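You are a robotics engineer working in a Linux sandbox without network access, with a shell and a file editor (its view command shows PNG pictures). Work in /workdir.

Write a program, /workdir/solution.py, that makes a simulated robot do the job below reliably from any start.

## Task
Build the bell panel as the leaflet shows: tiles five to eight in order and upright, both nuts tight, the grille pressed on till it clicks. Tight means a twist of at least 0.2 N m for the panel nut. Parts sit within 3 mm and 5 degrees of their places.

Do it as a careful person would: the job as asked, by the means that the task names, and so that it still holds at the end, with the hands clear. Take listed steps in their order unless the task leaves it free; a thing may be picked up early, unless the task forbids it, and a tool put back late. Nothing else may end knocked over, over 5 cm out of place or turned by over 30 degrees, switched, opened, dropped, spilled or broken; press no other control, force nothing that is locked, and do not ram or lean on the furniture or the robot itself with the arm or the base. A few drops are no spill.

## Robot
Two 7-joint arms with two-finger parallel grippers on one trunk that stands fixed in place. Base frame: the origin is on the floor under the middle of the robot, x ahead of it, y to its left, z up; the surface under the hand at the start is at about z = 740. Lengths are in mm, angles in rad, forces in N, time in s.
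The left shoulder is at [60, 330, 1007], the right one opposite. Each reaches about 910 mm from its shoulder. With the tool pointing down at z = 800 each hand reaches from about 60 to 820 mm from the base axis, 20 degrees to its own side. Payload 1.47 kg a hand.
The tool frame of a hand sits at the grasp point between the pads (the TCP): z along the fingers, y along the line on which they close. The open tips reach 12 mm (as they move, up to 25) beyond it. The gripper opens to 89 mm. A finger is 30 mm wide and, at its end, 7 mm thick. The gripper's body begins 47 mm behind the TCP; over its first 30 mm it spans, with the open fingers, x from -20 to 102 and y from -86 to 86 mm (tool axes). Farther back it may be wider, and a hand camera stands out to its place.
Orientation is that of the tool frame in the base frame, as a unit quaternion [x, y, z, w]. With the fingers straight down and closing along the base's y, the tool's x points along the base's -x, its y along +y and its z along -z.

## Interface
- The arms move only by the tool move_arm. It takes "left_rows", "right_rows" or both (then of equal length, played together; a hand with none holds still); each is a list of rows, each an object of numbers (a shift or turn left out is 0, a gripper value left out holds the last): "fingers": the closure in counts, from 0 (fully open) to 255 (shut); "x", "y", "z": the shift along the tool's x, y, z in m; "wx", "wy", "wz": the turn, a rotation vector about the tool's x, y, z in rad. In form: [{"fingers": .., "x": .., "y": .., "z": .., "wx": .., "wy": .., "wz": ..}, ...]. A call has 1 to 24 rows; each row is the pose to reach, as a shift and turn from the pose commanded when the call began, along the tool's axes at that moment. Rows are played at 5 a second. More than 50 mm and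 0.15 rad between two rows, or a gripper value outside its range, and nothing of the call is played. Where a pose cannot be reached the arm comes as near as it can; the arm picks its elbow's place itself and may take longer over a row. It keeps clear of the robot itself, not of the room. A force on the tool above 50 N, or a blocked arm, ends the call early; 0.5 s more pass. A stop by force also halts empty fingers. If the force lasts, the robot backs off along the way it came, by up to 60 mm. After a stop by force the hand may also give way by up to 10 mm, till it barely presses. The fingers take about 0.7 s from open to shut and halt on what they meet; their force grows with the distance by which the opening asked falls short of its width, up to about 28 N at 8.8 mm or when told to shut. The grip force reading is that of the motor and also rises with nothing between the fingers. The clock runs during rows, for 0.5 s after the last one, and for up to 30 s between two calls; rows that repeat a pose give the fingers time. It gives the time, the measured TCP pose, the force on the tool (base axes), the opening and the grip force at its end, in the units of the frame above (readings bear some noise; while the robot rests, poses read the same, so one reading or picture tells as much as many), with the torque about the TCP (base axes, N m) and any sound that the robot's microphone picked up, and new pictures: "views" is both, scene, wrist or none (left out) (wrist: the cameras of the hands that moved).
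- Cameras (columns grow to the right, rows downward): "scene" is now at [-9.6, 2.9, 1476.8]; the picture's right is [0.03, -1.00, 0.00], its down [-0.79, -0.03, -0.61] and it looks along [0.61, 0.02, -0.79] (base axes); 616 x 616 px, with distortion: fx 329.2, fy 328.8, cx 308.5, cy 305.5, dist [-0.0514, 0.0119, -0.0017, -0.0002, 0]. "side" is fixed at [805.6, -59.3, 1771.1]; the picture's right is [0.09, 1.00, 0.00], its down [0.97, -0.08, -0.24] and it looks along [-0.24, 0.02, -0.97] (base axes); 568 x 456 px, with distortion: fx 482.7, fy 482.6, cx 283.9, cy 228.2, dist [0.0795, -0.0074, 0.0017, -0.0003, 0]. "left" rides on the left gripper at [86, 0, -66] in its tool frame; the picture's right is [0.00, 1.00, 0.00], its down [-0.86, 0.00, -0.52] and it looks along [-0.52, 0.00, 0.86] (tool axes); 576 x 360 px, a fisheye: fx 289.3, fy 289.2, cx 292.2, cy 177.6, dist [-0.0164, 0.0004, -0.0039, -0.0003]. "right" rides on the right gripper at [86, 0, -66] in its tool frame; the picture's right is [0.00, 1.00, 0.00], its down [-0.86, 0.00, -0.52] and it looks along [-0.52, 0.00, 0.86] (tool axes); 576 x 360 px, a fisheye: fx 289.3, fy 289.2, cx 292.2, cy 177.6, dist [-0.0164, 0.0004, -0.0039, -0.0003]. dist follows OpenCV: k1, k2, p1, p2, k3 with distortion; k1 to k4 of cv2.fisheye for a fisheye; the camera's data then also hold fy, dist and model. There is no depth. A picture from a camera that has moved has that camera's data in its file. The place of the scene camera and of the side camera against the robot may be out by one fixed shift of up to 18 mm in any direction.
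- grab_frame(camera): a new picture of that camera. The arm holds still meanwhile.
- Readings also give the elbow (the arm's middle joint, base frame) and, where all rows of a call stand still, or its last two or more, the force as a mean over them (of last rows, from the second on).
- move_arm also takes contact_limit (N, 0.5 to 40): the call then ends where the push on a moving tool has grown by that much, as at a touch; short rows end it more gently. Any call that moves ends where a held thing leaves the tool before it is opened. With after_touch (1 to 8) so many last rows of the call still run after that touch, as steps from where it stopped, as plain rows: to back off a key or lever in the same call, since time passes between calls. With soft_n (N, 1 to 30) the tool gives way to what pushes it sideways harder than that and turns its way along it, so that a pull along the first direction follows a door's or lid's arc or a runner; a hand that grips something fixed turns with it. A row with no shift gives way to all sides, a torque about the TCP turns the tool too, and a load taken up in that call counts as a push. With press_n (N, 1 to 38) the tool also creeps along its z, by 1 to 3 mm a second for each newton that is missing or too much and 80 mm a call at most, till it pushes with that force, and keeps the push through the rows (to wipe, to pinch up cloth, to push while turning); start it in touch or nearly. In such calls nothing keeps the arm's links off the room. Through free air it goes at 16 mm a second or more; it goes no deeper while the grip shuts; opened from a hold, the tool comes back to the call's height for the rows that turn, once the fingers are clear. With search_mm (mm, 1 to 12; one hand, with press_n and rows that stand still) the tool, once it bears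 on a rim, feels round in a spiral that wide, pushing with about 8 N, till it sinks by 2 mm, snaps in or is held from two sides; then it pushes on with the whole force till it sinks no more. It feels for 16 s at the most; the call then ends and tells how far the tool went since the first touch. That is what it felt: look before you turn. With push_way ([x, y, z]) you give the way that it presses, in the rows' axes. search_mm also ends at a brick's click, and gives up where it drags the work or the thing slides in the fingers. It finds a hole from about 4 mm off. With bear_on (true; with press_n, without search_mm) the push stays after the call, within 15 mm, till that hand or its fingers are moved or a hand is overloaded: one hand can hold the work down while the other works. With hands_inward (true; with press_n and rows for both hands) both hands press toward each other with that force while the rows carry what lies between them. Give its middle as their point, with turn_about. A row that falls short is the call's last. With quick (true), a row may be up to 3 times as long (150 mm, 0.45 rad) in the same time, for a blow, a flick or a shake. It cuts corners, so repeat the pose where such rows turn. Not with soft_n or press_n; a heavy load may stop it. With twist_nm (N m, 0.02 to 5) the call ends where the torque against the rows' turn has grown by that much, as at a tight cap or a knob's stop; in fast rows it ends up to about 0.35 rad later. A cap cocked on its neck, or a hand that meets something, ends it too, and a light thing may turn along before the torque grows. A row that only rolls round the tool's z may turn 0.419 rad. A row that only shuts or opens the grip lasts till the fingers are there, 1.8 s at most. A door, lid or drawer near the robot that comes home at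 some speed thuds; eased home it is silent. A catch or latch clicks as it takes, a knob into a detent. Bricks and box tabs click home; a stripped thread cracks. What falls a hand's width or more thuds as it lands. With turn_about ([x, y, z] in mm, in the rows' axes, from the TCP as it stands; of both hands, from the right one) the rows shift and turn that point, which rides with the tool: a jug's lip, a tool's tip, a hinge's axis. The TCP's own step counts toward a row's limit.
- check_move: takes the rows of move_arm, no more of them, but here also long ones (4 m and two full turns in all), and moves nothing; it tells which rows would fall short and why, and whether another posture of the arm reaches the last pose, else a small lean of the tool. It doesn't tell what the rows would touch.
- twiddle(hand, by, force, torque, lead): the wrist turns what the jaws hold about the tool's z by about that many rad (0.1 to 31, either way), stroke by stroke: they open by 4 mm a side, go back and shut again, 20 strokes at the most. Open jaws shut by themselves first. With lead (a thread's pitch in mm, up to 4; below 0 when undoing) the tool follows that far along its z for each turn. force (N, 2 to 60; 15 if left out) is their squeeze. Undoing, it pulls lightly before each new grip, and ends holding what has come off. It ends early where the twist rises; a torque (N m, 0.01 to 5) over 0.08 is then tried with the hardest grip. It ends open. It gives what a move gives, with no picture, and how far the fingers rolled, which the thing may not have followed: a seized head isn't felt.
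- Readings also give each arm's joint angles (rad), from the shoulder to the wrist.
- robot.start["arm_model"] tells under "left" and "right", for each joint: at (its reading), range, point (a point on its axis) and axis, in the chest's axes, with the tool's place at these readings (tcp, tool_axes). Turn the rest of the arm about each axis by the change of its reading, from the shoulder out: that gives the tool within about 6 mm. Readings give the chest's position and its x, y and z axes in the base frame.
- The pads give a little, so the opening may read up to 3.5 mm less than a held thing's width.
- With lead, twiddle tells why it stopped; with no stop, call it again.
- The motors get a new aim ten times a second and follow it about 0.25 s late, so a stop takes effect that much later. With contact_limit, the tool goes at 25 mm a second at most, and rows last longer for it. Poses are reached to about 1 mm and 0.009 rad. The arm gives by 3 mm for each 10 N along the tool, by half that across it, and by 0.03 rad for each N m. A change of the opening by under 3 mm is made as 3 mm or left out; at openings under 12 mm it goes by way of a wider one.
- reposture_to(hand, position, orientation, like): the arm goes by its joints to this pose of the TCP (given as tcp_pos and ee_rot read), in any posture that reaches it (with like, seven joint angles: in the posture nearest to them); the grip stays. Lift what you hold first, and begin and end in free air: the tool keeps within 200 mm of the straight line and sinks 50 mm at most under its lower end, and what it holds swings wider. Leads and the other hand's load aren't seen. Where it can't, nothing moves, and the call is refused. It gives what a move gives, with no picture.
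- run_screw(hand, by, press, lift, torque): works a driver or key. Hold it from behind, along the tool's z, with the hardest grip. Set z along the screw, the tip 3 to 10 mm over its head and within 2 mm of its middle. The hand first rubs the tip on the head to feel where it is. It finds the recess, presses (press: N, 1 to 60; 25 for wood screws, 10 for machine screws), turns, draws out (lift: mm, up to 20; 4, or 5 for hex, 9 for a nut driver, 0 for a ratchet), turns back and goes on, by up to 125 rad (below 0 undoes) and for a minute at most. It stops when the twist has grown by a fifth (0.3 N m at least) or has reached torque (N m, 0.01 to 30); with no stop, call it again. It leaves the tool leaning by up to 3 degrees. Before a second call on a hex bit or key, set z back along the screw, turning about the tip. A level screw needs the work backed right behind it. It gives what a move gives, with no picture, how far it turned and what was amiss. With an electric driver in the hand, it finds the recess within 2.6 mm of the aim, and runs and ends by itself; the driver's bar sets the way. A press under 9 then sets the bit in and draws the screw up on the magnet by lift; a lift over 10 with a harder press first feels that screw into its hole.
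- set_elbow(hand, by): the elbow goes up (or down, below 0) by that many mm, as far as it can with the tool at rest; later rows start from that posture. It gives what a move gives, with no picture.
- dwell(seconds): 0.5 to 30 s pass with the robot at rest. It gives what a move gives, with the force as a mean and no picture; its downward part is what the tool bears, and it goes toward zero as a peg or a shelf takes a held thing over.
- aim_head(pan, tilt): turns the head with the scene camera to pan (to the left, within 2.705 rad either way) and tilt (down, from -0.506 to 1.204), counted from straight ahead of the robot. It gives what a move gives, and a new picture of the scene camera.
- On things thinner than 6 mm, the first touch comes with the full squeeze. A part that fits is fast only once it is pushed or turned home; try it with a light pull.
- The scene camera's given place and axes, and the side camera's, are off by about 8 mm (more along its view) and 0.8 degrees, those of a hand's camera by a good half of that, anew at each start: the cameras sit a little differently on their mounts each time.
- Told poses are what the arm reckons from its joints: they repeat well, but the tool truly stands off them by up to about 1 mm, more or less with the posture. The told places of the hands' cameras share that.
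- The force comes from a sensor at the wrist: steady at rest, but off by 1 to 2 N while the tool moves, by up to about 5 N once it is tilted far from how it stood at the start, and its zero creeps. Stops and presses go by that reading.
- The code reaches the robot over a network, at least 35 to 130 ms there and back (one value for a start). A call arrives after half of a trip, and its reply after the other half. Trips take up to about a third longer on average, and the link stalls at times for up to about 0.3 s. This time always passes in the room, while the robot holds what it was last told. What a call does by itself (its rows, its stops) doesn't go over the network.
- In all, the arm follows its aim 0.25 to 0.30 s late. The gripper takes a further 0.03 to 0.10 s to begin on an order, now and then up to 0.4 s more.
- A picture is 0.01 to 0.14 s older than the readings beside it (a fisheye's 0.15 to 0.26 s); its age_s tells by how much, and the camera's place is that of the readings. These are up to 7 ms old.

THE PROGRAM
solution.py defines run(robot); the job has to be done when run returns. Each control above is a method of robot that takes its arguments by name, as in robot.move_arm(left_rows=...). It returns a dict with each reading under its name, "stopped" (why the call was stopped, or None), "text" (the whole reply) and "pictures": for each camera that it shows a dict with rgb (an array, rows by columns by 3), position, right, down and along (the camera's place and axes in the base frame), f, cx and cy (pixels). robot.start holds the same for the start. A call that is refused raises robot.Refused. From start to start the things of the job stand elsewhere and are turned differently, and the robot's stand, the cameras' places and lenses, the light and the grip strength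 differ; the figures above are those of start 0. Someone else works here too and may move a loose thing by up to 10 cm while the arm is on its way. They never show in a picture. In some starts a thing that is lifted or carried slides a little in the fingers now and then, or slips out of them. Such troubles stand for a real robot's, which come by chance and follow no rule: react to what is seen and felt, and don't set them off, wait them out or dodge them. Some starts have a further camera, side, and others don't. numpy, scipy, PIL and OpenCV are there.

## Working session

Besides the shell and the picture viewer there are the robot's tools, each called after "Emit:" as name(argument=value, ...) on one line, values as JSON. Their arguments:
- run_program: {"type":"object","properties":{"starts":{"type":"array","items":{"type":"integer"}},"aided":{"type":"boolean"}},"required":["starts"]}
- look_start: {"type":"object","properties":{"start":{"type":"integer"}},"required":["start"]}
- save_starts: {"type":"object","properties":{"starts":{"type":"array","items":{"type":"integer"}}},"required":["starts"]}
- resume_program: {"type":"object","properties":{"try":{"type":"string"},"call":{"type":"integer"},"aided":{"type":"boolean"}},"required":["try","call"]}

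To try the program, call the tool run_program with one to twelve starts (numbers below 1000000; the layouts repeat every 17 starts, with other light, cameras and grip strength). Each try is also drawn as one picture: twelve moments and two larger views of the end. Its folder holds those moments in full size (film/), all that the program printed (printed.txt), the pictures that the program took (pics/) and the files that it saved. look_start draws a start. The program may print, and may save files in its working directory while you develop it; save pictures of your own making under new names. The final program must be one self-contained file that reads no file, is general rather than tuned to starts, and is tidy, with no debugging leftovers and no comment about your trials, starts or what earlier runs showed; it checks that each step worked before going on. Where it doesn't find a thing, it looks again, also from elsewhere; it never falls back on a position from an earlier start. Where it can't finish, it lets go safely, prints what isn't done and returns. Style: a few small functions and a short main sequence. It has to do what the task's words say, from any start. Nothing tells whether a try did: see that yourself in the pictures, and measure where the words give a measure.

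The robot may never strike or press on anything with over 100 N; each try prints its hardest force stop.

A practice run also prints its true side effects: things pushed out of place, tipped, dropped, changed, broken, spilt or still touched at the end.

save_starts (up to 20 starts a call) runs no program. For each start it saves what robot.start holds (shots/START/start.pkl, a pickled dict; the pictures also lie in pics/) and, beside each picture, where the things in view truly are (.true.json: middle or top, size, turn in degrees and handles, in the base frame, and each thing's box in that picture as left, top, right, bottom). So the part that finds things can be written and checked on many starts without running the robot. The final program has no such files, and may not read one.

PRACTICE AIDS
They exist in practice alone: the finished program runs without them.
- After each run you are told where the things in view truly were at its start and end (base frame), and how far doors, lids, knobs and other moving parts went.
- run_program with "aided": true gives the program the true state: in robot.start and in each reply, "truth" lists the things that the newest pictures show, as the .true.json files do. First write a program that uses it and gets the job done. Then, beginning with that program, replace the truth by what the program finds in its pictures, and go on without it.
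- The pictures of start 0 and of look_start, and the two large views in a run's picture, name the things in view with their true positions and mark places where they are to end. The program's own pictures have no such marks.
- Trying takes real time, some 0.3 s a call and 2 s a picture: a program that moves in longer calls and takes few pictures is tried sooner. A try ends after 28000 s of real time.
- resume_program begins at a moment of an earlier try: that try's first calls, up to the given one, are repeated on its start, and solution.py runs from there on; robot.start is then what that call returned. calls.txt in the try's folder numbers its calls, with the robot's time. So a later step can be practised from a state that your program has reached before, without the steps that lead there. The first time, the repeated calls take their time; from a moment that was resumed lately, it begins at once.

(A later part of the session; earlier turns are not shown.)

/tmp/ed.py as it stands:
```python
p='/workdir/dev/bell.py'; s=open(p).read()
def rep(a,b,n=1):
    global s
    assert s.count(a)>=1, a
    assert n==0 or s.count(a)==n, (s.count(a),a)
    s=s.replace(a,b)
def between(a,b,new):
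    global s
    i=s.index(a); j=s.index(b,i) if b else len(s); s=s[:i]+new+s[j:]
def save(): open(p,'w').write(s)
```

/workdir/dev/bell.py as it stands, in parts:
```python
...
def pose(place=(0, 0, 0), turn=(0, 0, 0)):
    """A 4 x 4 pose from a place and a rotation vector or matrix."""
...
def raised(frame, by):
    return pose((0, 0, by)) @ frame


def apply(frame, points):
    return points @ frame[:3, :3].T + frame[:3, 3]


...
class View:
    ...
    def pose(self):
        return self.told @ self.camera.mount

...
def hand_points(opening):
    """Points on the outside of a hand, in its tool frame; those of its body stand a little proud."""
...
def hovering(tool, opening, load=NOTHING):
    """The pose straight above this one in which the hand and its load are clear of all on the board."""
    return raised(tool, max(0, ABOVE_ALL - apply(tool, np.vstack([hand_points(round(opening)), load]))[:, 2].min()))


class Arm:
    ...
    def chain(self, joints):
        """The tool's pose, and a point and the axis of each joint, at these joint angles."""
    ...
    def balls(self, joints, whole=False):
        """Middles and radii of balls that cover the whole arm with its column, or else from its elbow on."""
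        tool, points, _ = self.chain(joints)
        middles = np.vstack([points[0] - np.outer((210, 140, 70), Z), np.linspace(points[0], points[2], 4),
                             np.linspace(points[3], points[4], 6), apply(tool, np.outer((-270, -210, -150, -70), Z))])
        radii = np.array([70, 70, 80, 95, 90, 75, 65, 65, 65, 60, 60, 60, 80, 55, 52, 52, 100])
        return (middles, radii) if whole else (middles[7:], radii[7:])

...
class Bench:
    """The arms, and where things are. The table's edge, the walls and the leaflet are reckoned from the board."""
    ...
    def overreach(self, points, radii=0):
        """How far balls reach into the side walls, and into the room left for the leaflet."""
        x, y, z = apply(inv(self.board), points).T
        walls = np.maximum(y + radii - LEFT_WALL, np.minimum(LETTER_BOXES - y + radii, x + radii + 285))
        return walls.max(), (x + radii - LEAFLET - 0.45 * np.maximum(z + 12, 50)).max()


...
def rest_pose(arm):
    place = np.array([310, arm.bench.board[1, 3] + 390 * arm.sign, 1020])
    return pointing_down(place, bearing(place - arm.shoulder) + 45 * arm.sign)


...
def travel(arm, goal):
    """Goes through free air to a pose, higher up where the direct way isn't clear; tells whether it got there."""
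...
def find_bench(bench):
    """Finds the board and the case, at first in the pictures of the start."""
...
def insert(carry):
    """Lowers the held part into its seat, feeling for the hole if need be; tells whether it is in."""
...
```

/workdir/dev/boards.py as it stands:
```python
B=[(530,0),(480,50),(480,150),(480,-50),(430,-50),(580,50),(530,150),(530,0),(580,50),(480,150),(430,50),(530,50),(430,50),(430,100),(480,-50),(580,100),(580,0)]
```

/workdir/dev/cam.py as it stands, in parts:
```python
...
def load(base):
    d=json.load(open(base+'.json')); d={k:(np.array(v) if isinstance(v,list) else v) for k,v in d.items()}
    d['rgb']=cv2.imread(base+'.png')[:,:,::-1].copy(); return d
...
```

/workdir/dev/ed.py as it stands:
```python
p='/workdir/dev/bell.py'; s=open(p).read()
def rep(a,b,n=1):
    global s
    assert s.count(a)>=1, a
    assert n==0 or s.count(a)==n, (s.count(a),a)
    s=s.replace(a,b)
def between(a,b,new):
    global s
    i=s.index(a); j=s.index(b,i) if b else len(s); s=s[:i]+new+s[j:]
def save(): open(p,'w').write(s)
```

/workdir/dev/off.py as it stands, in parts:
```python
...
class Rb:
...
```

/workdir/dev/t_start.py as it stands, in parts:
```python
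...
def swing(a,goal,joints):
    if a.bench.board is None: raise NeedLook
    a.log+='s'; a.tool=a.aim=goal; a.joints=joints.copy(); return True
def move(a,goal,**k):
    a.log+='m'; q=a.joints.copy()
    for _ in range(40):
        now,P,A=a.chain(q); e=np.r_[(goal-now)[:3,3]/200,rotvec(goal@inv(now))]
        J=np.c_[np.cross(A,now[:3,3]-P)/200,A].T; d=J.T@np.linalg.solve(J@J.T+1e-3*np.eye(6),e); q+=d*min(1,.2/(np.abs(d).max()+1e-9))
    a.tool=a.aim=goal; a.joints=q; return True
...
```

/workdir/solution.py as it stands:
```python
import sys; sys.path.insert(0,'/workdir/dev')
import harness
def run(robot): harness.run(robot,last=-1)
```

Emit:
run_program(starts=[10,1068,76,15], aided=true)

```text
start 10: the program ran to its end; ended at 132 s after 64 calls; force stops 0; side effects: none; picture: runs/026_start10/film.png
truly, at the start (base frame, mm): door speaker middle [577.0, -67.0, 763.0], turned 54.0 degrees; panel lamp middle [440.0, -295.0, 763.0], turned -4.0 degrees; flat five tile middle [605.0, 429.0, 753.0], turned -110.0 degrees; bell button middle [440.0, 437.0, 749.0], turned 42.0 degrees; flat six tile middle [493.0, 351.0, 763.0], turned -107.0 degrees; bell button middle [574.0, 271.0, 765.0], turned 5.0 degrees; flat seven tile middle [378.0, 272.0, 763.0], turned 105.0 degrees; bell button middle [453.0, 264.0, 765.0], turned -133.0 degrees; flat eight tile middle [587.0, 359.0, 763.0], turned -1.0 degrees; bell button middle [321.0, 215.0, 765.0], turned 178.0 degrees; bell face plate middle [335.0, 50.0, 768.0], turned -90.0 degrees; panel nut middle [292.0, -262.0, 758.0], turned -161.0 degrees; panel nut middle [368.0, -198.0, 758.0], turned 95.0 degrees; speaker grille middle [268.0, -174.0, 758.0], turned 1.0 degrees;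 bell panel case middle [485.0, 50.0, 774.0], turned -90.0 degrees; brown work board middle [430.0, 50.0, 750.0], turned -90.0 degrees
truly, at the end (base frame, mm): door speaker middle [577.0, -67.0, 763.0], turned 54.0 degrees; panel lamp middle [440.0, -295.0, 763.0], turned -4.0 degrees; flat five tile middle [605.0, 429.0, 753.0], turned -110.0 degrees; bell button middle [440.0, 437.0, 749.0], turned 42.0 degrees; flat six tile middle [493.0, 351.0, 763.0], turned -107.0 degrees; bell button middle [574.0, 271.0, 765.0], turned 5.0 degrees; flat seven tile middle [378.0, 272.0, 763.0], turned 105.0 degrees; bell button middle [453.0, 264.0, 765.0], turned -133.0 degrees; flat eight tile middle [587.0, 359.0, 763.0], turned -1.0 degrees; bell button middle [321.0, 215.0, 765.0], turned 178.0 degrees; bell face plate middle [335.0, 50.0, 768.0], turned -90.0 degrees; panel nut middle [292.0, -262.0, 758.0], turned -161.0 degrees; panel nut middle [368.0, -198.0, 758.0], turned 95.0 degrees; speaker grille middle [268.0, -174.0, 758.0], turned 1.0 degrees; letter box door of flat 8 middle [292.0, -546.0, 1007.0], turned to 0.0 degrees (shut 0.0, open 88.0); letter flap of flat 8 middle [292.0, -546.0, 1040.0], turned to -0.0 degrees (shut 0.0, open 80.0)
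truly, parts that move: letter box door of flat 8 turns from 0 (shut) to 88 (open) degrees: 0 at the start, 0 to 0 on the way, 0 at the end; letter box lock of flat 7 turns from 0 (shut) to 90 (open) degrees: 0 at the start, 0 to 0 on the way, 0 at the end; letter box door of flat 7 turns from 0 (shut) to 88 (open) degrees: 0 at the start, 0 to 0 on the way, 0 at the end; letter flap of flat 8 turns from 0 (shut) to 80 (open) degrees: -0 at the start, -0 to -0 on the way, -0 at the end
The bell panel is built.

start 1068: the program ran to its end; ended at 120 s after 58 calls; force stops 0; side effects: none; picture: runs/026_start1068/film.png
truly, at the start (base frame, mm): door speaker middle [415.0, -248.0, 763.0], turned 114.0 degrees; panel lamp middle [515.0, -385.0, 763.0], turned -147.0 degrees; flat five tile middle [375.0, 224.0, 763.0], turned -44.0 degrees; bell button middle [475.0, 342.0, 749.0], turned -179.0 degrees; flat six tile middle [371.0, 119.0, 763.0], turned -95.0 degrees; bell button middle [325.0, 172.0, 765.0], turned -41.0 degrees; flat seven tile middle [675.0, 92.0, 750.0], turned 83.0 degrees; bell button middle [519.0, 294.0, 765.0], turned 49.0 degrees; flat eight tile middle [454.0, 125.0, 763.0], turned -161.0 degrees; bell button middle [605.0, 295.0, 765.0], turned -8.0 degrees; bell face plate middle [385.0, -50.0, 768.0], turned -90.0 degrees; panel nut middle [357.0, -399.0, 758.0], turned 134.0 degrees; panel nut middle [424.0, -322.0, 758.0], turned -166.0 degrees; speaker grille middle [523.0, -265.0, 758.0], turned -15.0 degrees; bell panel case middle [535.0, -50.0, 774.0], turned -90.0 degrees; brown work board middle [480.0, -50.0, 750.0], turned -90.0 degrees
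truly, at the end (base frame, mm): door speaker middle [415.0, -248.0, 763.0], turned 114.0 degrees; panel lamp middle [515.0, -385.0, 763.0], turned -147.0 degrees; flat five tile middle [375.0, 224.0, 763.0], turned -44.0 degrees; bell button middle [475.0, 342.0, 749.0], turned -179.0 degrees; flat six tile middle [371.0, 119.0, 763.0], turned -95.0 degrees; bell button middle [325.0, 172.0, 765.0], turned -41.0 degrees; flat seven tile middle [675.0, 92.0, 750.0], turned 83.0 degrees; bell button middle [519.0, 294.0, 765.0], turned 49.0 degrees; flat eight tile middle [454.0, 125.0, 763.0], turned -161.0 degrees; bell button middle [605.0, 295.0, 765.0], turned -8.0 degrees; bell face plate middle [385.0, -50.0, 768.0], turned -90.0 degrees; panel nut middle [357.0, -399.0, 758.0], turned 134.0 degrees; panel nut middle [424.0, -322.0, 758.0], turned -166.0 degrees; speaker grille middle [523.0, -265.0, 758.0], turned -15.0 degrees; letter box door of flat 8 middle [342.0, -646.0, 1007.0], turned to 0.0 degrees (shut 0.0, open 88.0); letter box door of flat 7 middle [612.0, -646.0, 1007.0], turned to 0.0 degrees (shut 0.0, open 88.0)
truly, parts that move: letter box door of flat 7 turns from 0 (shut) to 88 (open) degrees: 0 at the start, 0 to 0 on the way, 0 at the end; letter flap of flat 7 turns from 0 (shut) to 80 (open) degrees: -0 at the start, -0 to -0 on the way, -0 at the end; letter box door of flat 8 turns from 0 (shut) to 88 (open) degrees: 0 at the start, 0 to 0 on the way, 0 at the end; letter flap of flat 8 turns from 0 (shut) to 80 (open) degrees: -0 at the start, -0 to -0 on the way, -0 at the end; letter box lock of flat 7 turns from 0 (shut) to 90 (open) degrees: 0 at the start, 0 to 0 on the way, 0 at the end
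The bell panel is built.

start 76: the program ran to its end; ended at 142 s after 62 calls; force stops 0; side effects: none; picture: runs/026_start76/film.png
truly, at the start (base frame, mm): door speaker middle [427.0, -187.0, 763.0], turned -163.0 degrees; panel lamp middle [620.0, -324.0, 746.0], turned 140.0 degrees; flat five tile middle [677.0, 431.0, 753.0], turned -85.0 degrees; bell button middle [583.0, 347.0, 765.0], turned -122.0 degrees; flat six tile middle [651.0, 321.0, 763.0], turned -40.0 degrees; bell button middle [708.0, -26.0, 765.0], turned 176.0 degrees; flat seven tile middle [764.0, 54.0, 753.0], turned -68.0 degrees; bell button middle [717.0, 301.0, 765.0], turned 41.0 degrees; flat eight tile middle [611.0, 267.0, 763.0], turned 28.0 degrees; bell button middle [532.0, 306.0, 765.0], turned -119.0 degrees; bell face plate middle [485.0, 50.0, 768.0], turned -90.0 degrees; panel nut middle [551.0, -128.0, 758.0], turned 117.0 degrees; panel nut middle [614.0, -183.0, 758.0], turned -75.0 degrees; speaker grille middle [750.0, -158.0, 755.0], turned 110.0 degrees; brown work board middle [580.0, 50.0, 750.0], turned -90.0 degrees; bell panel case middle [635.0, 50.0, 774.0], turned -90.0 degrees
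truly, at the end (base frame, mm): door speaker middle [427.0, -187.0, 763.0], turned -163.0 degrees; panel lamp middle [620.0, -324.0, 746.0], turned 140.0 degrees; flat five tile middle [677.0, 431.0, 753.0], turned -85.0 degrees; bell button middle [583.0, 347.0, 765.0], turned -122.0 degrees; flat six tile middle [651.0, 321.0, 763.0], turned -40.0 degrees; bell button middle [708.0, -26.0, 765.0], turned 176.0 degrees; flat seven tile middle [764.0, 54.0, 753.0], turned -68.0 degrees; bell button middle [717.0, 301.0, 765.0], turned 41.0 degrees; flat eight tile middle [611.0, 267.0, 763.0], turned 28.0 degrees; bell button middle [532.0, 306.0, 765.0], turned -119.0 degrees; bell face plate middle [485.0, 50.0, 768.0], turned -90.0 degrees; panel nut middle [551.0, -128.0, 758.0], turned 117.0 degrees; panel nut middle [614.0, -183.0, 758.0], turned -75.0 degrees; speaker grille middle [750.0, -158.0, 755.0], turned 110.0 degrees; letter box lock of flat 8 middle [342.0, -560.0, 990.0], turned to 0.0 degrees (shut 0.0, open 90.0); letter box door of flat 8 middle [442.0, -546.0, 1007.0], turned to 0.0 degrees (shut 0.0, open 88.0)
truly, parts that move: letter box door of flat 8 turns from 0 (shut) to 88 (open) degrees: 0 at the start, 0 to 0 on the way, 0 at the end; letter box lock of flat 7 turns from 0 (shut) to 90 (open) degrees: 0 at the start, 0 to 0 on the way, 0 at the end; letter box door of flat 7 turns from 0 (shut) to 88 (open) degrees: 0 at the start, 0 to 0 on the way, 0 at the end; letter box lock of flat 8 turns from 0 (shut) to 90 (open) degrees: 0 at the start, 0 to 0 on the way, 0 at the end
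The bell panel is built.

start 15: the program ran to its end; ended at 129 s after 60 calls; force stops 0; side effects: none; picture: runs/026_start15/film.png
truly, at the start (base frame, mm): door speaker middle [736.0, 131.0, 763.0], turned -119.0 degrees; panel lamp middle [628.0, -221.0, 763.0], turned 144.0 degrees; flat five tile middle [479.0, 397.0, 763.0], turned 132.0 degrees; bell button middle [603.0, 397.0, 765.0], turned -81.0 degrees; flat six tile middle [715.0, 275.0, 763.0], turned -121.0 degrees; bell button middle [556.0, 274.0, 765.0], turned -18.0 degrees; flat seven tile middle [695.0, 349.0, 763.0], turned 159.0 degrees; bell button middle [468.0, 329.0, 765.0], turned 12.0 degrees; flat eight tile middle [470.0, 277.0, 763.0], turned 28.0 degrees; bell button middle [410.0, 370.0, 753.0], turned -6.0 degrees; bell face plate middle [485.0, 100.0, 768.0], turned -90.0 degrees; panel nut middle [440.0, -221.0, 758.0], turned -94.0 degrees; panel nut middle [505.0, -144.0, 758.0], turned -144.0 degrees; speaker grille middle [744.0, -20.0, 757.0], turned -101.0 degrees; brown work board middle [580.0, 100.0, 750.0], turned -90.0 degrees; bell panel case middle [635.0, 100.0, 774.0], turned -90.0 degrees
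truly, at the end (base frame, mm): door speaker middle [736.0, 131.0, 763.0], turned -119.0 degrees; panel lamp middle [628.0, -221.0, 763.0], turned 144.0 degrees; flat five tile middle [479.0, 397.0, 763.0], turned 132.0 degrees; bell button middle [603.0, 397.0, 765.0], turned -81.0 degrees; flat six tile middle [715.0, 275.0, 763.0], turned -121.0 degrees; bell button middle [556.0, 274.0, 765.0], turned -18.0 degrees; flat seven tile middle [695.0, 349.0, 763.0], turned 159.0 degrees; bell button middle [468.0, 329.0, 765.0], turned 12.0 degrees; flat eight tile middle [470.0, 277.0, 763.0], turned 28.0 degrees; bell button middle [410.0, 370.0, 753.0], turned -6.0 degrees; bell face plate middle [485.0, 100.0, 768.0], turned -90.0 degrees; panel nut middle [440.0, -221.0, 758.0], turned -94.0 degrees; panel nut middle [505.0, -144.0, 758.0], turned -144.0 degrees; speaker grille middle [744.0, -20.0, 757.0], turned -101.0 degrees; letter box door of flat 8 middle [442.0, -496.0, 1007.0], turned to 0.0 degrees (shut 0.0, open 88.0); letter box door of flat 6 middle [442.0, -496.0, 1132.0], turned to 0.0 degrees (shut 0.0, open 88.0)
truly, parts that move: letter box door of flat 8 turns from 0 (shut) to 88 (open) degrees: 0 at the start, 0 to 0 on the way, 0 at the end; letter box door of flat 6 turns from 0 (shut) to 88 (open) degrees: 0 at the start, 0 to 0 on the way, 0 at the end; letter box door of flat 7 turns from 0 (shut) to 88 (open) degrees: 0 at the start, 0 to 0 on the way, 0 at the end
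The bell panel is built.
```

```bash
cd /workdir && cp dev/bell.py solution.py; for s in 10 1068 76 15; do echo "== $s"; head -12 runs/026_start$s/log.txt | cut -c1-150; grep -c REFUSED runs/026_start$s/log.txt; tail -18 runs/026_start$s/log.txt | cut -c1-130 | awk 'NR<=3 || /e0.[0-5]/'; done
```

```text
== 10
.1 t2 move l [ 517.4  339.7 1061.7] o88.7 F[ 0.  -0.1 -0.1] j7 2.4 j3 -2.0   
.2 t3 move l [ 477.5  378.6 1061.2] o88.7 F[ 0.2 -0.1  0. ] j7 2.3 j3 -2.1   
.3 t4 move l [ 477.1  379.2 1081.7] o88.7 F[-0.1 -0.1  0. ] j7 2.3 j3 -2.1   
.4 t5 move l [ 437.5  419.  1081.5] o88.7 F[ 0.1 -0.1 -0.1] j7 2.1 j3 -2.2   
.5 t6 move l [ 437.1  419.3 1101.5] o88.7 F[ 0.   0.  -0.1] j7 2.2 j3 -2.2   
.6 t8 move l [ 396.9  442.2 1101.1] o88.7 F[ 0.2  0.  -0.1] j7 2.1 j3 -2.3   
.7 t14 repo l [ 310.1  442.1 1020.3] o88.7 F[ 0.2 -0.2  0. ] j7 -2.4 j3 0.0   
  .8 t16 repo r [ 309.4 -337.8 1019.6] o88.7 F[-0.1  0.  -0.3] j7 -2.3 j3 -0.0   
  .9 t17 move l [ 310.2  442.1 1020.3] o88.7 F[ 0.  -0.1  0. ] j7 -2.4 j3 0.0   
  .10 t19 repo l [418.7 372.  950. ] o88.7 F[ 0.1  0.  -0.1] j7 -2.4 j3 -0.0   
  .11 t20 move l [419.5 372.8 949.8] o88.7 F[ 0.  -0.1 -0.1] j7 -2.4 j3 -0.0   
  .12 t22 repo l [419.  372.4 949.6] o88.7 F[ 0.1 -0.1 -0.2] j7 -0.8 j3 0.0   
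0
case [484.7  50.1 776. ] T0 y-90 err [-0.3  0.1  2. ] true T0 y-90 board [429.6  50.1 752. ] T0 y0 plate [334.7  49.8 764. ] T0 y-
left [-3.3  1.4  9.7] [-6.2  5.3  7.5] [188.3 182.  162.8]
right [-0.9  0.9 -5.7] [ 0.2 -0.5 -9.4] [176.7 168.  153.5]
== 1068
.1 t3 repo l [ 309.6  339.3 1019.8] o88.7 F[0.  0.1 0.1] j7 -2.3 j3 -0.0   
  .2 t6 repo r [ 309.4 -440.6 1019.8] o88.7 F[ 0.2 -0.2  0.5] j7 -2.4 j3 -0.0   
  .3 t8 move l [ 309.8  339.  1020. ] o88.7 F[0.3 0.1 0.3] j7 -2.3 j3 -0.0   
  .4 t10 repo l [461.  269.4 949.8] o88.7 F[0.  0.2 0. ] j7 -2.4 j3 0.0   
  .5 t11 move l [461.  269.4 949.8] o88.7 F[0.  0.2 0. ] j7 -2.4 j3 0.0   
  .6 t14 repo l [461.2 269.2 950. ] o88.7 F[ 0.4  0.3 -0.1] j7 -0.8 j3 0.0   
  .7 t15 move l [461.2 269.3 950.1] o88.7 F[0.4 0.2 0.2] j7 -0.8 j3 0.0   
  .8 t18 repo l [461.3 269.2 950.1] o88.7 F[0.2 0.  0.1] j7 0.8 j3 0.1   
  .9 t18 move l [461.2 269.  950.1] o88.7 F[0.  0.  0.1] j7 0.8 j3 0.1   
  .10 t21 repo l [461.3 269.4 950.1] o88.7 F[0.  0.  0.1] j7 2.4 j3 0.0   
  .11 t22 move l [461.3 269.4 950.1] o88.7 F[0.1 0.  0.3] j7 2.4 j3 0.0   
< look_round (, [460.8 269.3 752. ], 950, left) (v2, v3, v4, v5)
0
case [535.2 -50.  776. ] T0 y-90 err [ 0.2 -0.   2. ] true T0 y-90 board [476.2 -50.3 752. ] T0 y0 plate [385.5 -50.4 764. ] T0 y-
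left [ 3.9  0.1 -2.5] [-2.  -6.1 -7.4] [180.  170.  153.5]
right [ 0. -1. -3.] [-1.2  8.9 -0.1] [180.  166.  146.5]
== 76
.1 t2 move l [ 250.5  553.6 1126.3] o88.8 F[-0.3  0.1  0. ] j7 2.3 j3 -0.1   
.2 t3 move l [ 290.5  513.1 1125.3] o88.8 F[-0.2  0.1  0. ] j7 2.4 j3 0.0   
.3 t4 move l [ 290.4  513.1 1145.6] o88.8 F[-0.1  0.2  0. ] j7 2.4 j3 0.0   
.4 t5 move l [ 309.7  472.8 1145.6] o88.8 F[-0.2  0.1  0. ] j7 2.5 j3 0.1   
.5 t12 repo l [ 309.9  439.9 1019.9] o88.8 F[ 0.2 -0.5  0.1] j7 -2.3 j3 -0.0   
  .6 t14 repo r [ 310.7 -340.  1020.1] o88.8 F[-0.2  0.2 -0.3] j7 -2.3 j3 -0.0   
  .7 t15 move l [ 310.2  439.9 1019.9] o88.8 F[ 0.4  0.1 -0.1] j7 -2.3 j3 -0.0   
  .8 t17 repo l [564.5 368.9 950. ] o88.8 F[ 0.  -0.1 -0.5] j7 -2.4 j3 0.0   
  .9 t18 move l [564.5 369.1 950.3] o88.8 F[ 0.   0.3 -0.1] j7 -2.4 j3 0.0   
  .10 t20 repo l [564.5 369.3 950.3] o88.8 F[0.  0.1 0.1] j7 -0.8 j3 -0.0   
  .11 t21 move l [564.5 369.2 950.3] o88.8 F[ 0.3 -0.2 -0.4] j7 -0.8 j3 -0.0   
  .12 t24 repo l [564.2 369.  950.5] o88.8 F[-0.1  0.2  0.1] j7 0.8 j3 -0.0   
0
case [635.3  49.9 776. ] T0 y-90 err [ 0.3 -0.1  2. ] true T0 y-90 board [580.4  50.4 752. ] T0 y0 plate [485.8  50.7 764. ] T0 y-
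left [1.2 3.  5.4] [-6.6  0.8  7.4] [191.7 186.  186. ]
right [ 2.6 -0.7  8.3] [-4.4 -0.4  2.8] [168.3 162.  153.5]
== 15
.1 t2 move l [ 200.1  588.  1099.2] o88.7 F[-0.1  0.1 -0.1] j7 1.8 j3 0.4   
.2 t3 move l [ 239.6  548.2 1099.3] o88.7 F[0.  0.2 0.1] j7 1.9 j3 0.5   
.3 t9 repo l [ 310.1  482.4 1020.3] o88.7 F[-0.1  0.2  0. ] j7 -2.3 j3 -0.0   
  .4 t11 repo r [ 309.6 -297.6 1019.9] o88.7 F[0.1 0.2 0.2] j7 -2.4 j3 0.0   
  .5 t12 move l [ 310.   482.2 1020.2] o88.7 F[-0.1 -0.1  0.1] j7 -2.3 j3 -0.0   
  .6 t15 repo l [569.4 413.2 950. ] o88.7 F[0.  0.2 0.1] j7 -2.4 j3 -0.0   
  .7 t16 move l [569.7 411.8 949.9] o88.7 F[-0.1  0.3  0. ] j7 -2.4 j3 -0.0   
  .8 t19 repo l [570.4 412.4 949.7] o88.7 F[ 0.   0.3 -0.1] j7 -0.8 j3 -0.0   
  .9 t20 move l [570.3 412.3 949.8] o88.7 F[0.1 0.2 0.1] j7 -0.8 j3 -0.0   
  .10 t23 repo l [570.6 411.6 949.7] o88.7 F[0.  0.1 0. ] j7 0.8 j3 -0.0   
  .11 t24 move l [570.6 411.6 949.6] o88.7 F[0.1 0.3 0. ] j7 0.8 j3 -0.0   
  .12 t26 repo l [570.2 411.6 949.6] o88.7 F[-0.1  0.1  0.2] j7 2.4 j3 -0.0   
0
case [634.5  99.6 776. ] T0 y-90 err [-0.5 -0.4  2. ] true T0 y-90 board [579.3  99.6 752. ] T0 y0 plate [484.2  99.7 764. ] T0 y-
left [ 4.9  3.3 -3. ] [ 1.8  3.8 -5. ] [193.3 200.  193. ]
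right [3.2 2.2 6.3] [3.9 3.1 7.7] [218.3 218.  207. ]
```

View /workdir/shots/76/pics/000_scene.png

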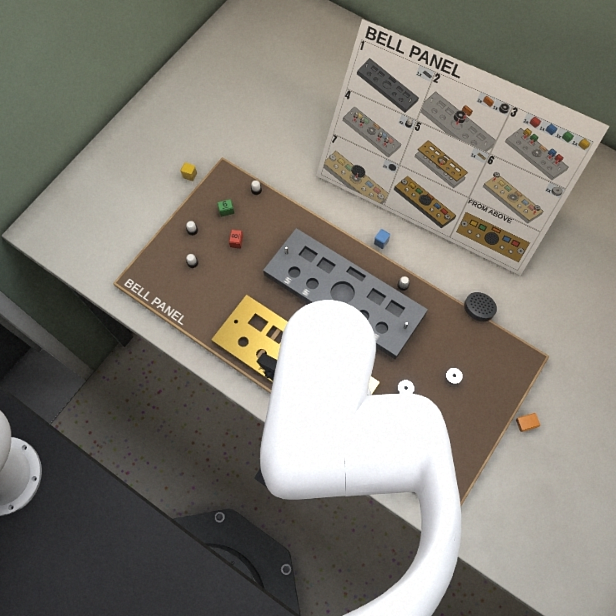

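```bash
cd /workdir && cat shots/76/pics/000_scene.json; echo; cat > /tmp/ortho.py <<'E'
import sys,pickle,numpy as np,cv2
exec(open('/workdir/dev/boards.py').read())
ims=[]
for n in map(int,sys.argv[1:]):
    s=pickle.load(open(f'/workdir/shots/{n}/start.pkl','rb')); p=s['pictures']['scene']; bx,by=B[n%17]
    xs=np.arange(600,-400,-4.)+bx; ys=np.arange(1000,-1000,-4.)+by
    P=np.stack([*np.meshgrid(xs,ys,indexing='ij'),np.full((len(xs),len(ys)),740.)],-1)
    R=np.array([p['right'],p['down'],p['along']]); L=(P-p['position'])@R.T
    K=np.array([[p['f'],0,p['cx']],[0,p.get('fy',p['f']),p['cy']],[0,0,1]])
    uv=cv2.projectPoints(L.reshape(-1,3),np.zeros(3),np.zeros(3),K,np.array(p.get('dist',[0]*5),float))[0].reshape(len(xs),len(ys),2).astype(np.float32)
    im=cv2.remap(p['rgb'][:,:,::-1].copy(),uv,None,cv2.INTER_LINEAR)
    for y in (560,600,700,800,-570): cv2.line(im,(int((1000-y)/4),0),(int((1000-y)/4),250),(0,0,255),1)
    ims.append(im)
cv2.imwrite('/tmp/o.png',np.vstack([np.hstack(ims[i:i+2]) for i in range(0,len(ims),2)]))
E
python3 /tmp/ortho.py 76 10 15 1003 1006 1007
```

```text
{"position": [237.0, -137.1, 1826.8], "right": [0.5844, -0.8115, 0.0], "down": [-0.7584, -0.5461, -0.3559], "along": [0.2888, 0.208, -0.9345], "f": 660.0, "cx": 308.5, "cy": 305.5, "fy": 659.0, "dist": [-0.0514, 0.0119, -0.0017, -0.0002, 0], "model": "radial", "age_s": 0.02}
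```

View /tmp/o.png

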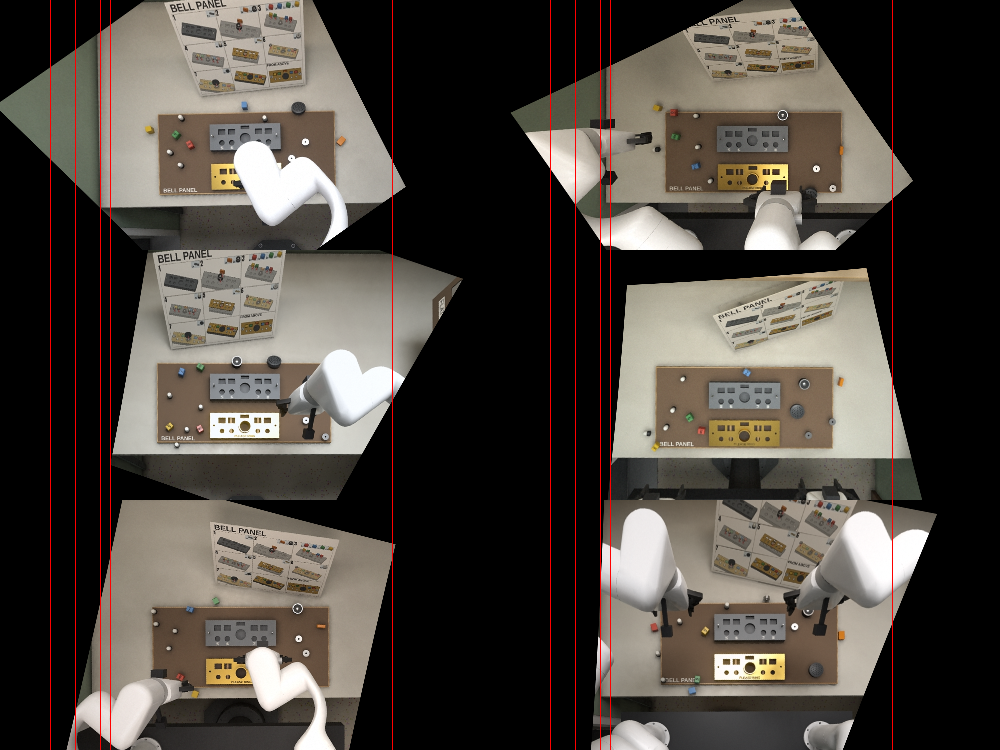

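```bash
cd /workdir && cat > /tmp/s10.py <<'E'
import sys; sys.argv=sys.argv[:1]
exec(open('/workdir/dev/t_start.py').read())
for n in (10,76,15):
  for target in ((310,390),(310,250),(400,250),(400,200)):
    Rb.start=pickle.load(open(f'/workdir/shots/{n}/start.pkl','rb')); w=Bench(Rb); find_bench(w); a=w.arms[0]; a.log=''; out=[]
    for k in range(4):
        o=max(max(w.overreach(*[v[:-1] for v in a.balls(q)])[0],w.overreach(apply(a.chain(q)[0],hand_points(89)))[0]) for q in np.linspace(a.joints,a.resting,20))
        out.append('%s %.0f low %.0f'%(a.tool[:3,3].round(),o,min(a.chain(q)[0][2,3] for q in np.linspace(a.joints,a.resting,20))))
        way=np.r_[target[0],w.board[1,3]+target[1],0]-a.tool[:3,3]
        a.move(raised(a.aim,20)); a.move(pose(np.clip(way,-40,40)*(1,1,0))@a.aim)
    print(n,target,*out,sep=' | ')
E
python3 /tmp/s10.py
```

```text
10 | (310, 390) | [ 518.  339. 1042.] 32 low 897 | [ 478.  379. 1062.] 47 low 894 | [ 438.  419. 1082.] 65 low 896 | [ 398.  442. 1102.] 79 low 897
10 | (310, 250) | [ 518.  339. 1042.] 32 low 897 | [ 478.  302. 1062.] 18 low 893 | [ 438.  302. 1082.] 19 low 891 | [ 398.  302. 1102.] 22 low 892
10 | (400, 250) | [ 518.  339. 1042.] 32 low 897 | [ 478.  302. 1062.] 18 low 893 | [ 438.  302. 1082.] 19 low 891 | [ 400.  302. 1102.] 22 low 893
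10 | (400, 200) | [ 518.  339. 1042.] 32 low 897 | [ 478.  299. 1062.] 17 low 893 | [ 438.  259. 1082.] 6 low 893 | [ 400.  252. 1102.] 6 low 895
76 | (310, 390) | [ 251.  553. 1106.] 35 low 1020 | [ 291.  513. 1126.] 3 low 1020 | [ 310.  473. 1146.] -28 low 1020 | [ 310.  440. 1166.] -50 low 1020
76 | (310, 250) | [ 251.  553. 1106.] 35 low 1020 | [ 291.  513. 1126.] 3 low 1020 | [ 310.  473. 1146.] -28 low 1020 | [ 310.  433. 1166.] -54 low 1020
76 | (400, 250) | [ 251.  553. 1106.] 35 low 1020 | [ 291.  513. 1126.] 3 low 1020 | [ 331.  473. 1146.] -29 low 1020 | [ 371.  433. 1166.] -56 low 1020
76 | (400, 200) | [ 251.  553. 1106.] 35 low 1020 | [ 291.  513. 1126.] 3 low 1020 | [ 331.  473. 1146.] -29 low 1020 | [ 371.  433. 1166.] -56 low 1020
15 | (310, 390) | [ 200.  588. 1079.] 30 low 1020 | [ 240.  548. 1099.] -4 low 1020 | [ 280.  508. 1119.] -35 low 1020 | [ 310.  482. 1139.] -51 low 1020
15 | (310, 250) | [ 200.  588. 1079.] 30 low 1020 | [ 240.  548. 1099.] -4 low 1020 | [ 280.  508. 1119.] -35 low 1020 | [ 310.  468. 1139.] -58 low 1020
15 | (400, 250) | [ 200.  588. 1079.] 30 low 1020 | [ 240.  548. 1099.] -4 low 1020 | [ 280.  508. 1119.] -35 low 1020 | [ 320.  468. 1139.] -59 low 1020
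15 | (400, 200) | [ 200.  588. 1079.] 30 low 1020 | [ 240.  548. 1099.] -4 low 1020 | [ 280.  508. 1119.] -35 low 1020 | [ 320.  468. 1139.] -59 low 1020
```

```bash
cd /workdir && python3 - <<'E'
exec(open('/workdir/dev/ed.py').read())
between('''    """Takes an arm to where it waits, at first''','''    arm.swing(goal, arm.resting)''','''    """Takes an arm to where it waits. If it stands too near something to swing, it first steps into the open."""
    goal, middle = rest_pose(arm), pose((380, arm.bench.board[1, 3] + 200 * arm.sign, 0))
    for _ in range(3):
        if norm((goal - arm.tool)[:3, 3]) < 10 or travel(arm, goal):
            return
        arm.move(raised(hovering(arm.aim, arm.opening), 20))
        arm.move(pose(np.clip((middle - arm.tool)[:3, 3], -40, 40) * (1, 1, 0)) @ arm.aim)
''')
save()
E
python3 dev/t_start.py 10 76 15; cat > solution.py <<'E'
import sys; sys.path.insert(0,'/workdir/dev')
import harness
def run(robot): harness.run(robot,drops={1014:[0,2,6,11],1016:[1,3,7,13],1007:[4,8,10,12],1011:[5,9,11,13],1019:[0,1,6,10],1009:[2,3,7,12]})
E
```

```text
10 10 [-3.4  2.3] -0.4 [-4.1 -3.5] 1.8  mmmmmms/s 8 4 /s 8 4
76 8 [-3.8 -0.4] 0.4 [-2.5 -1.8] 1.1  mmmms/s 8 4 /s 8 4
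15 15 [ 0.6 -7.8] 0.1 [-2.6 -3.8] 1.0  mms/s 8 4 /s 8 4
```

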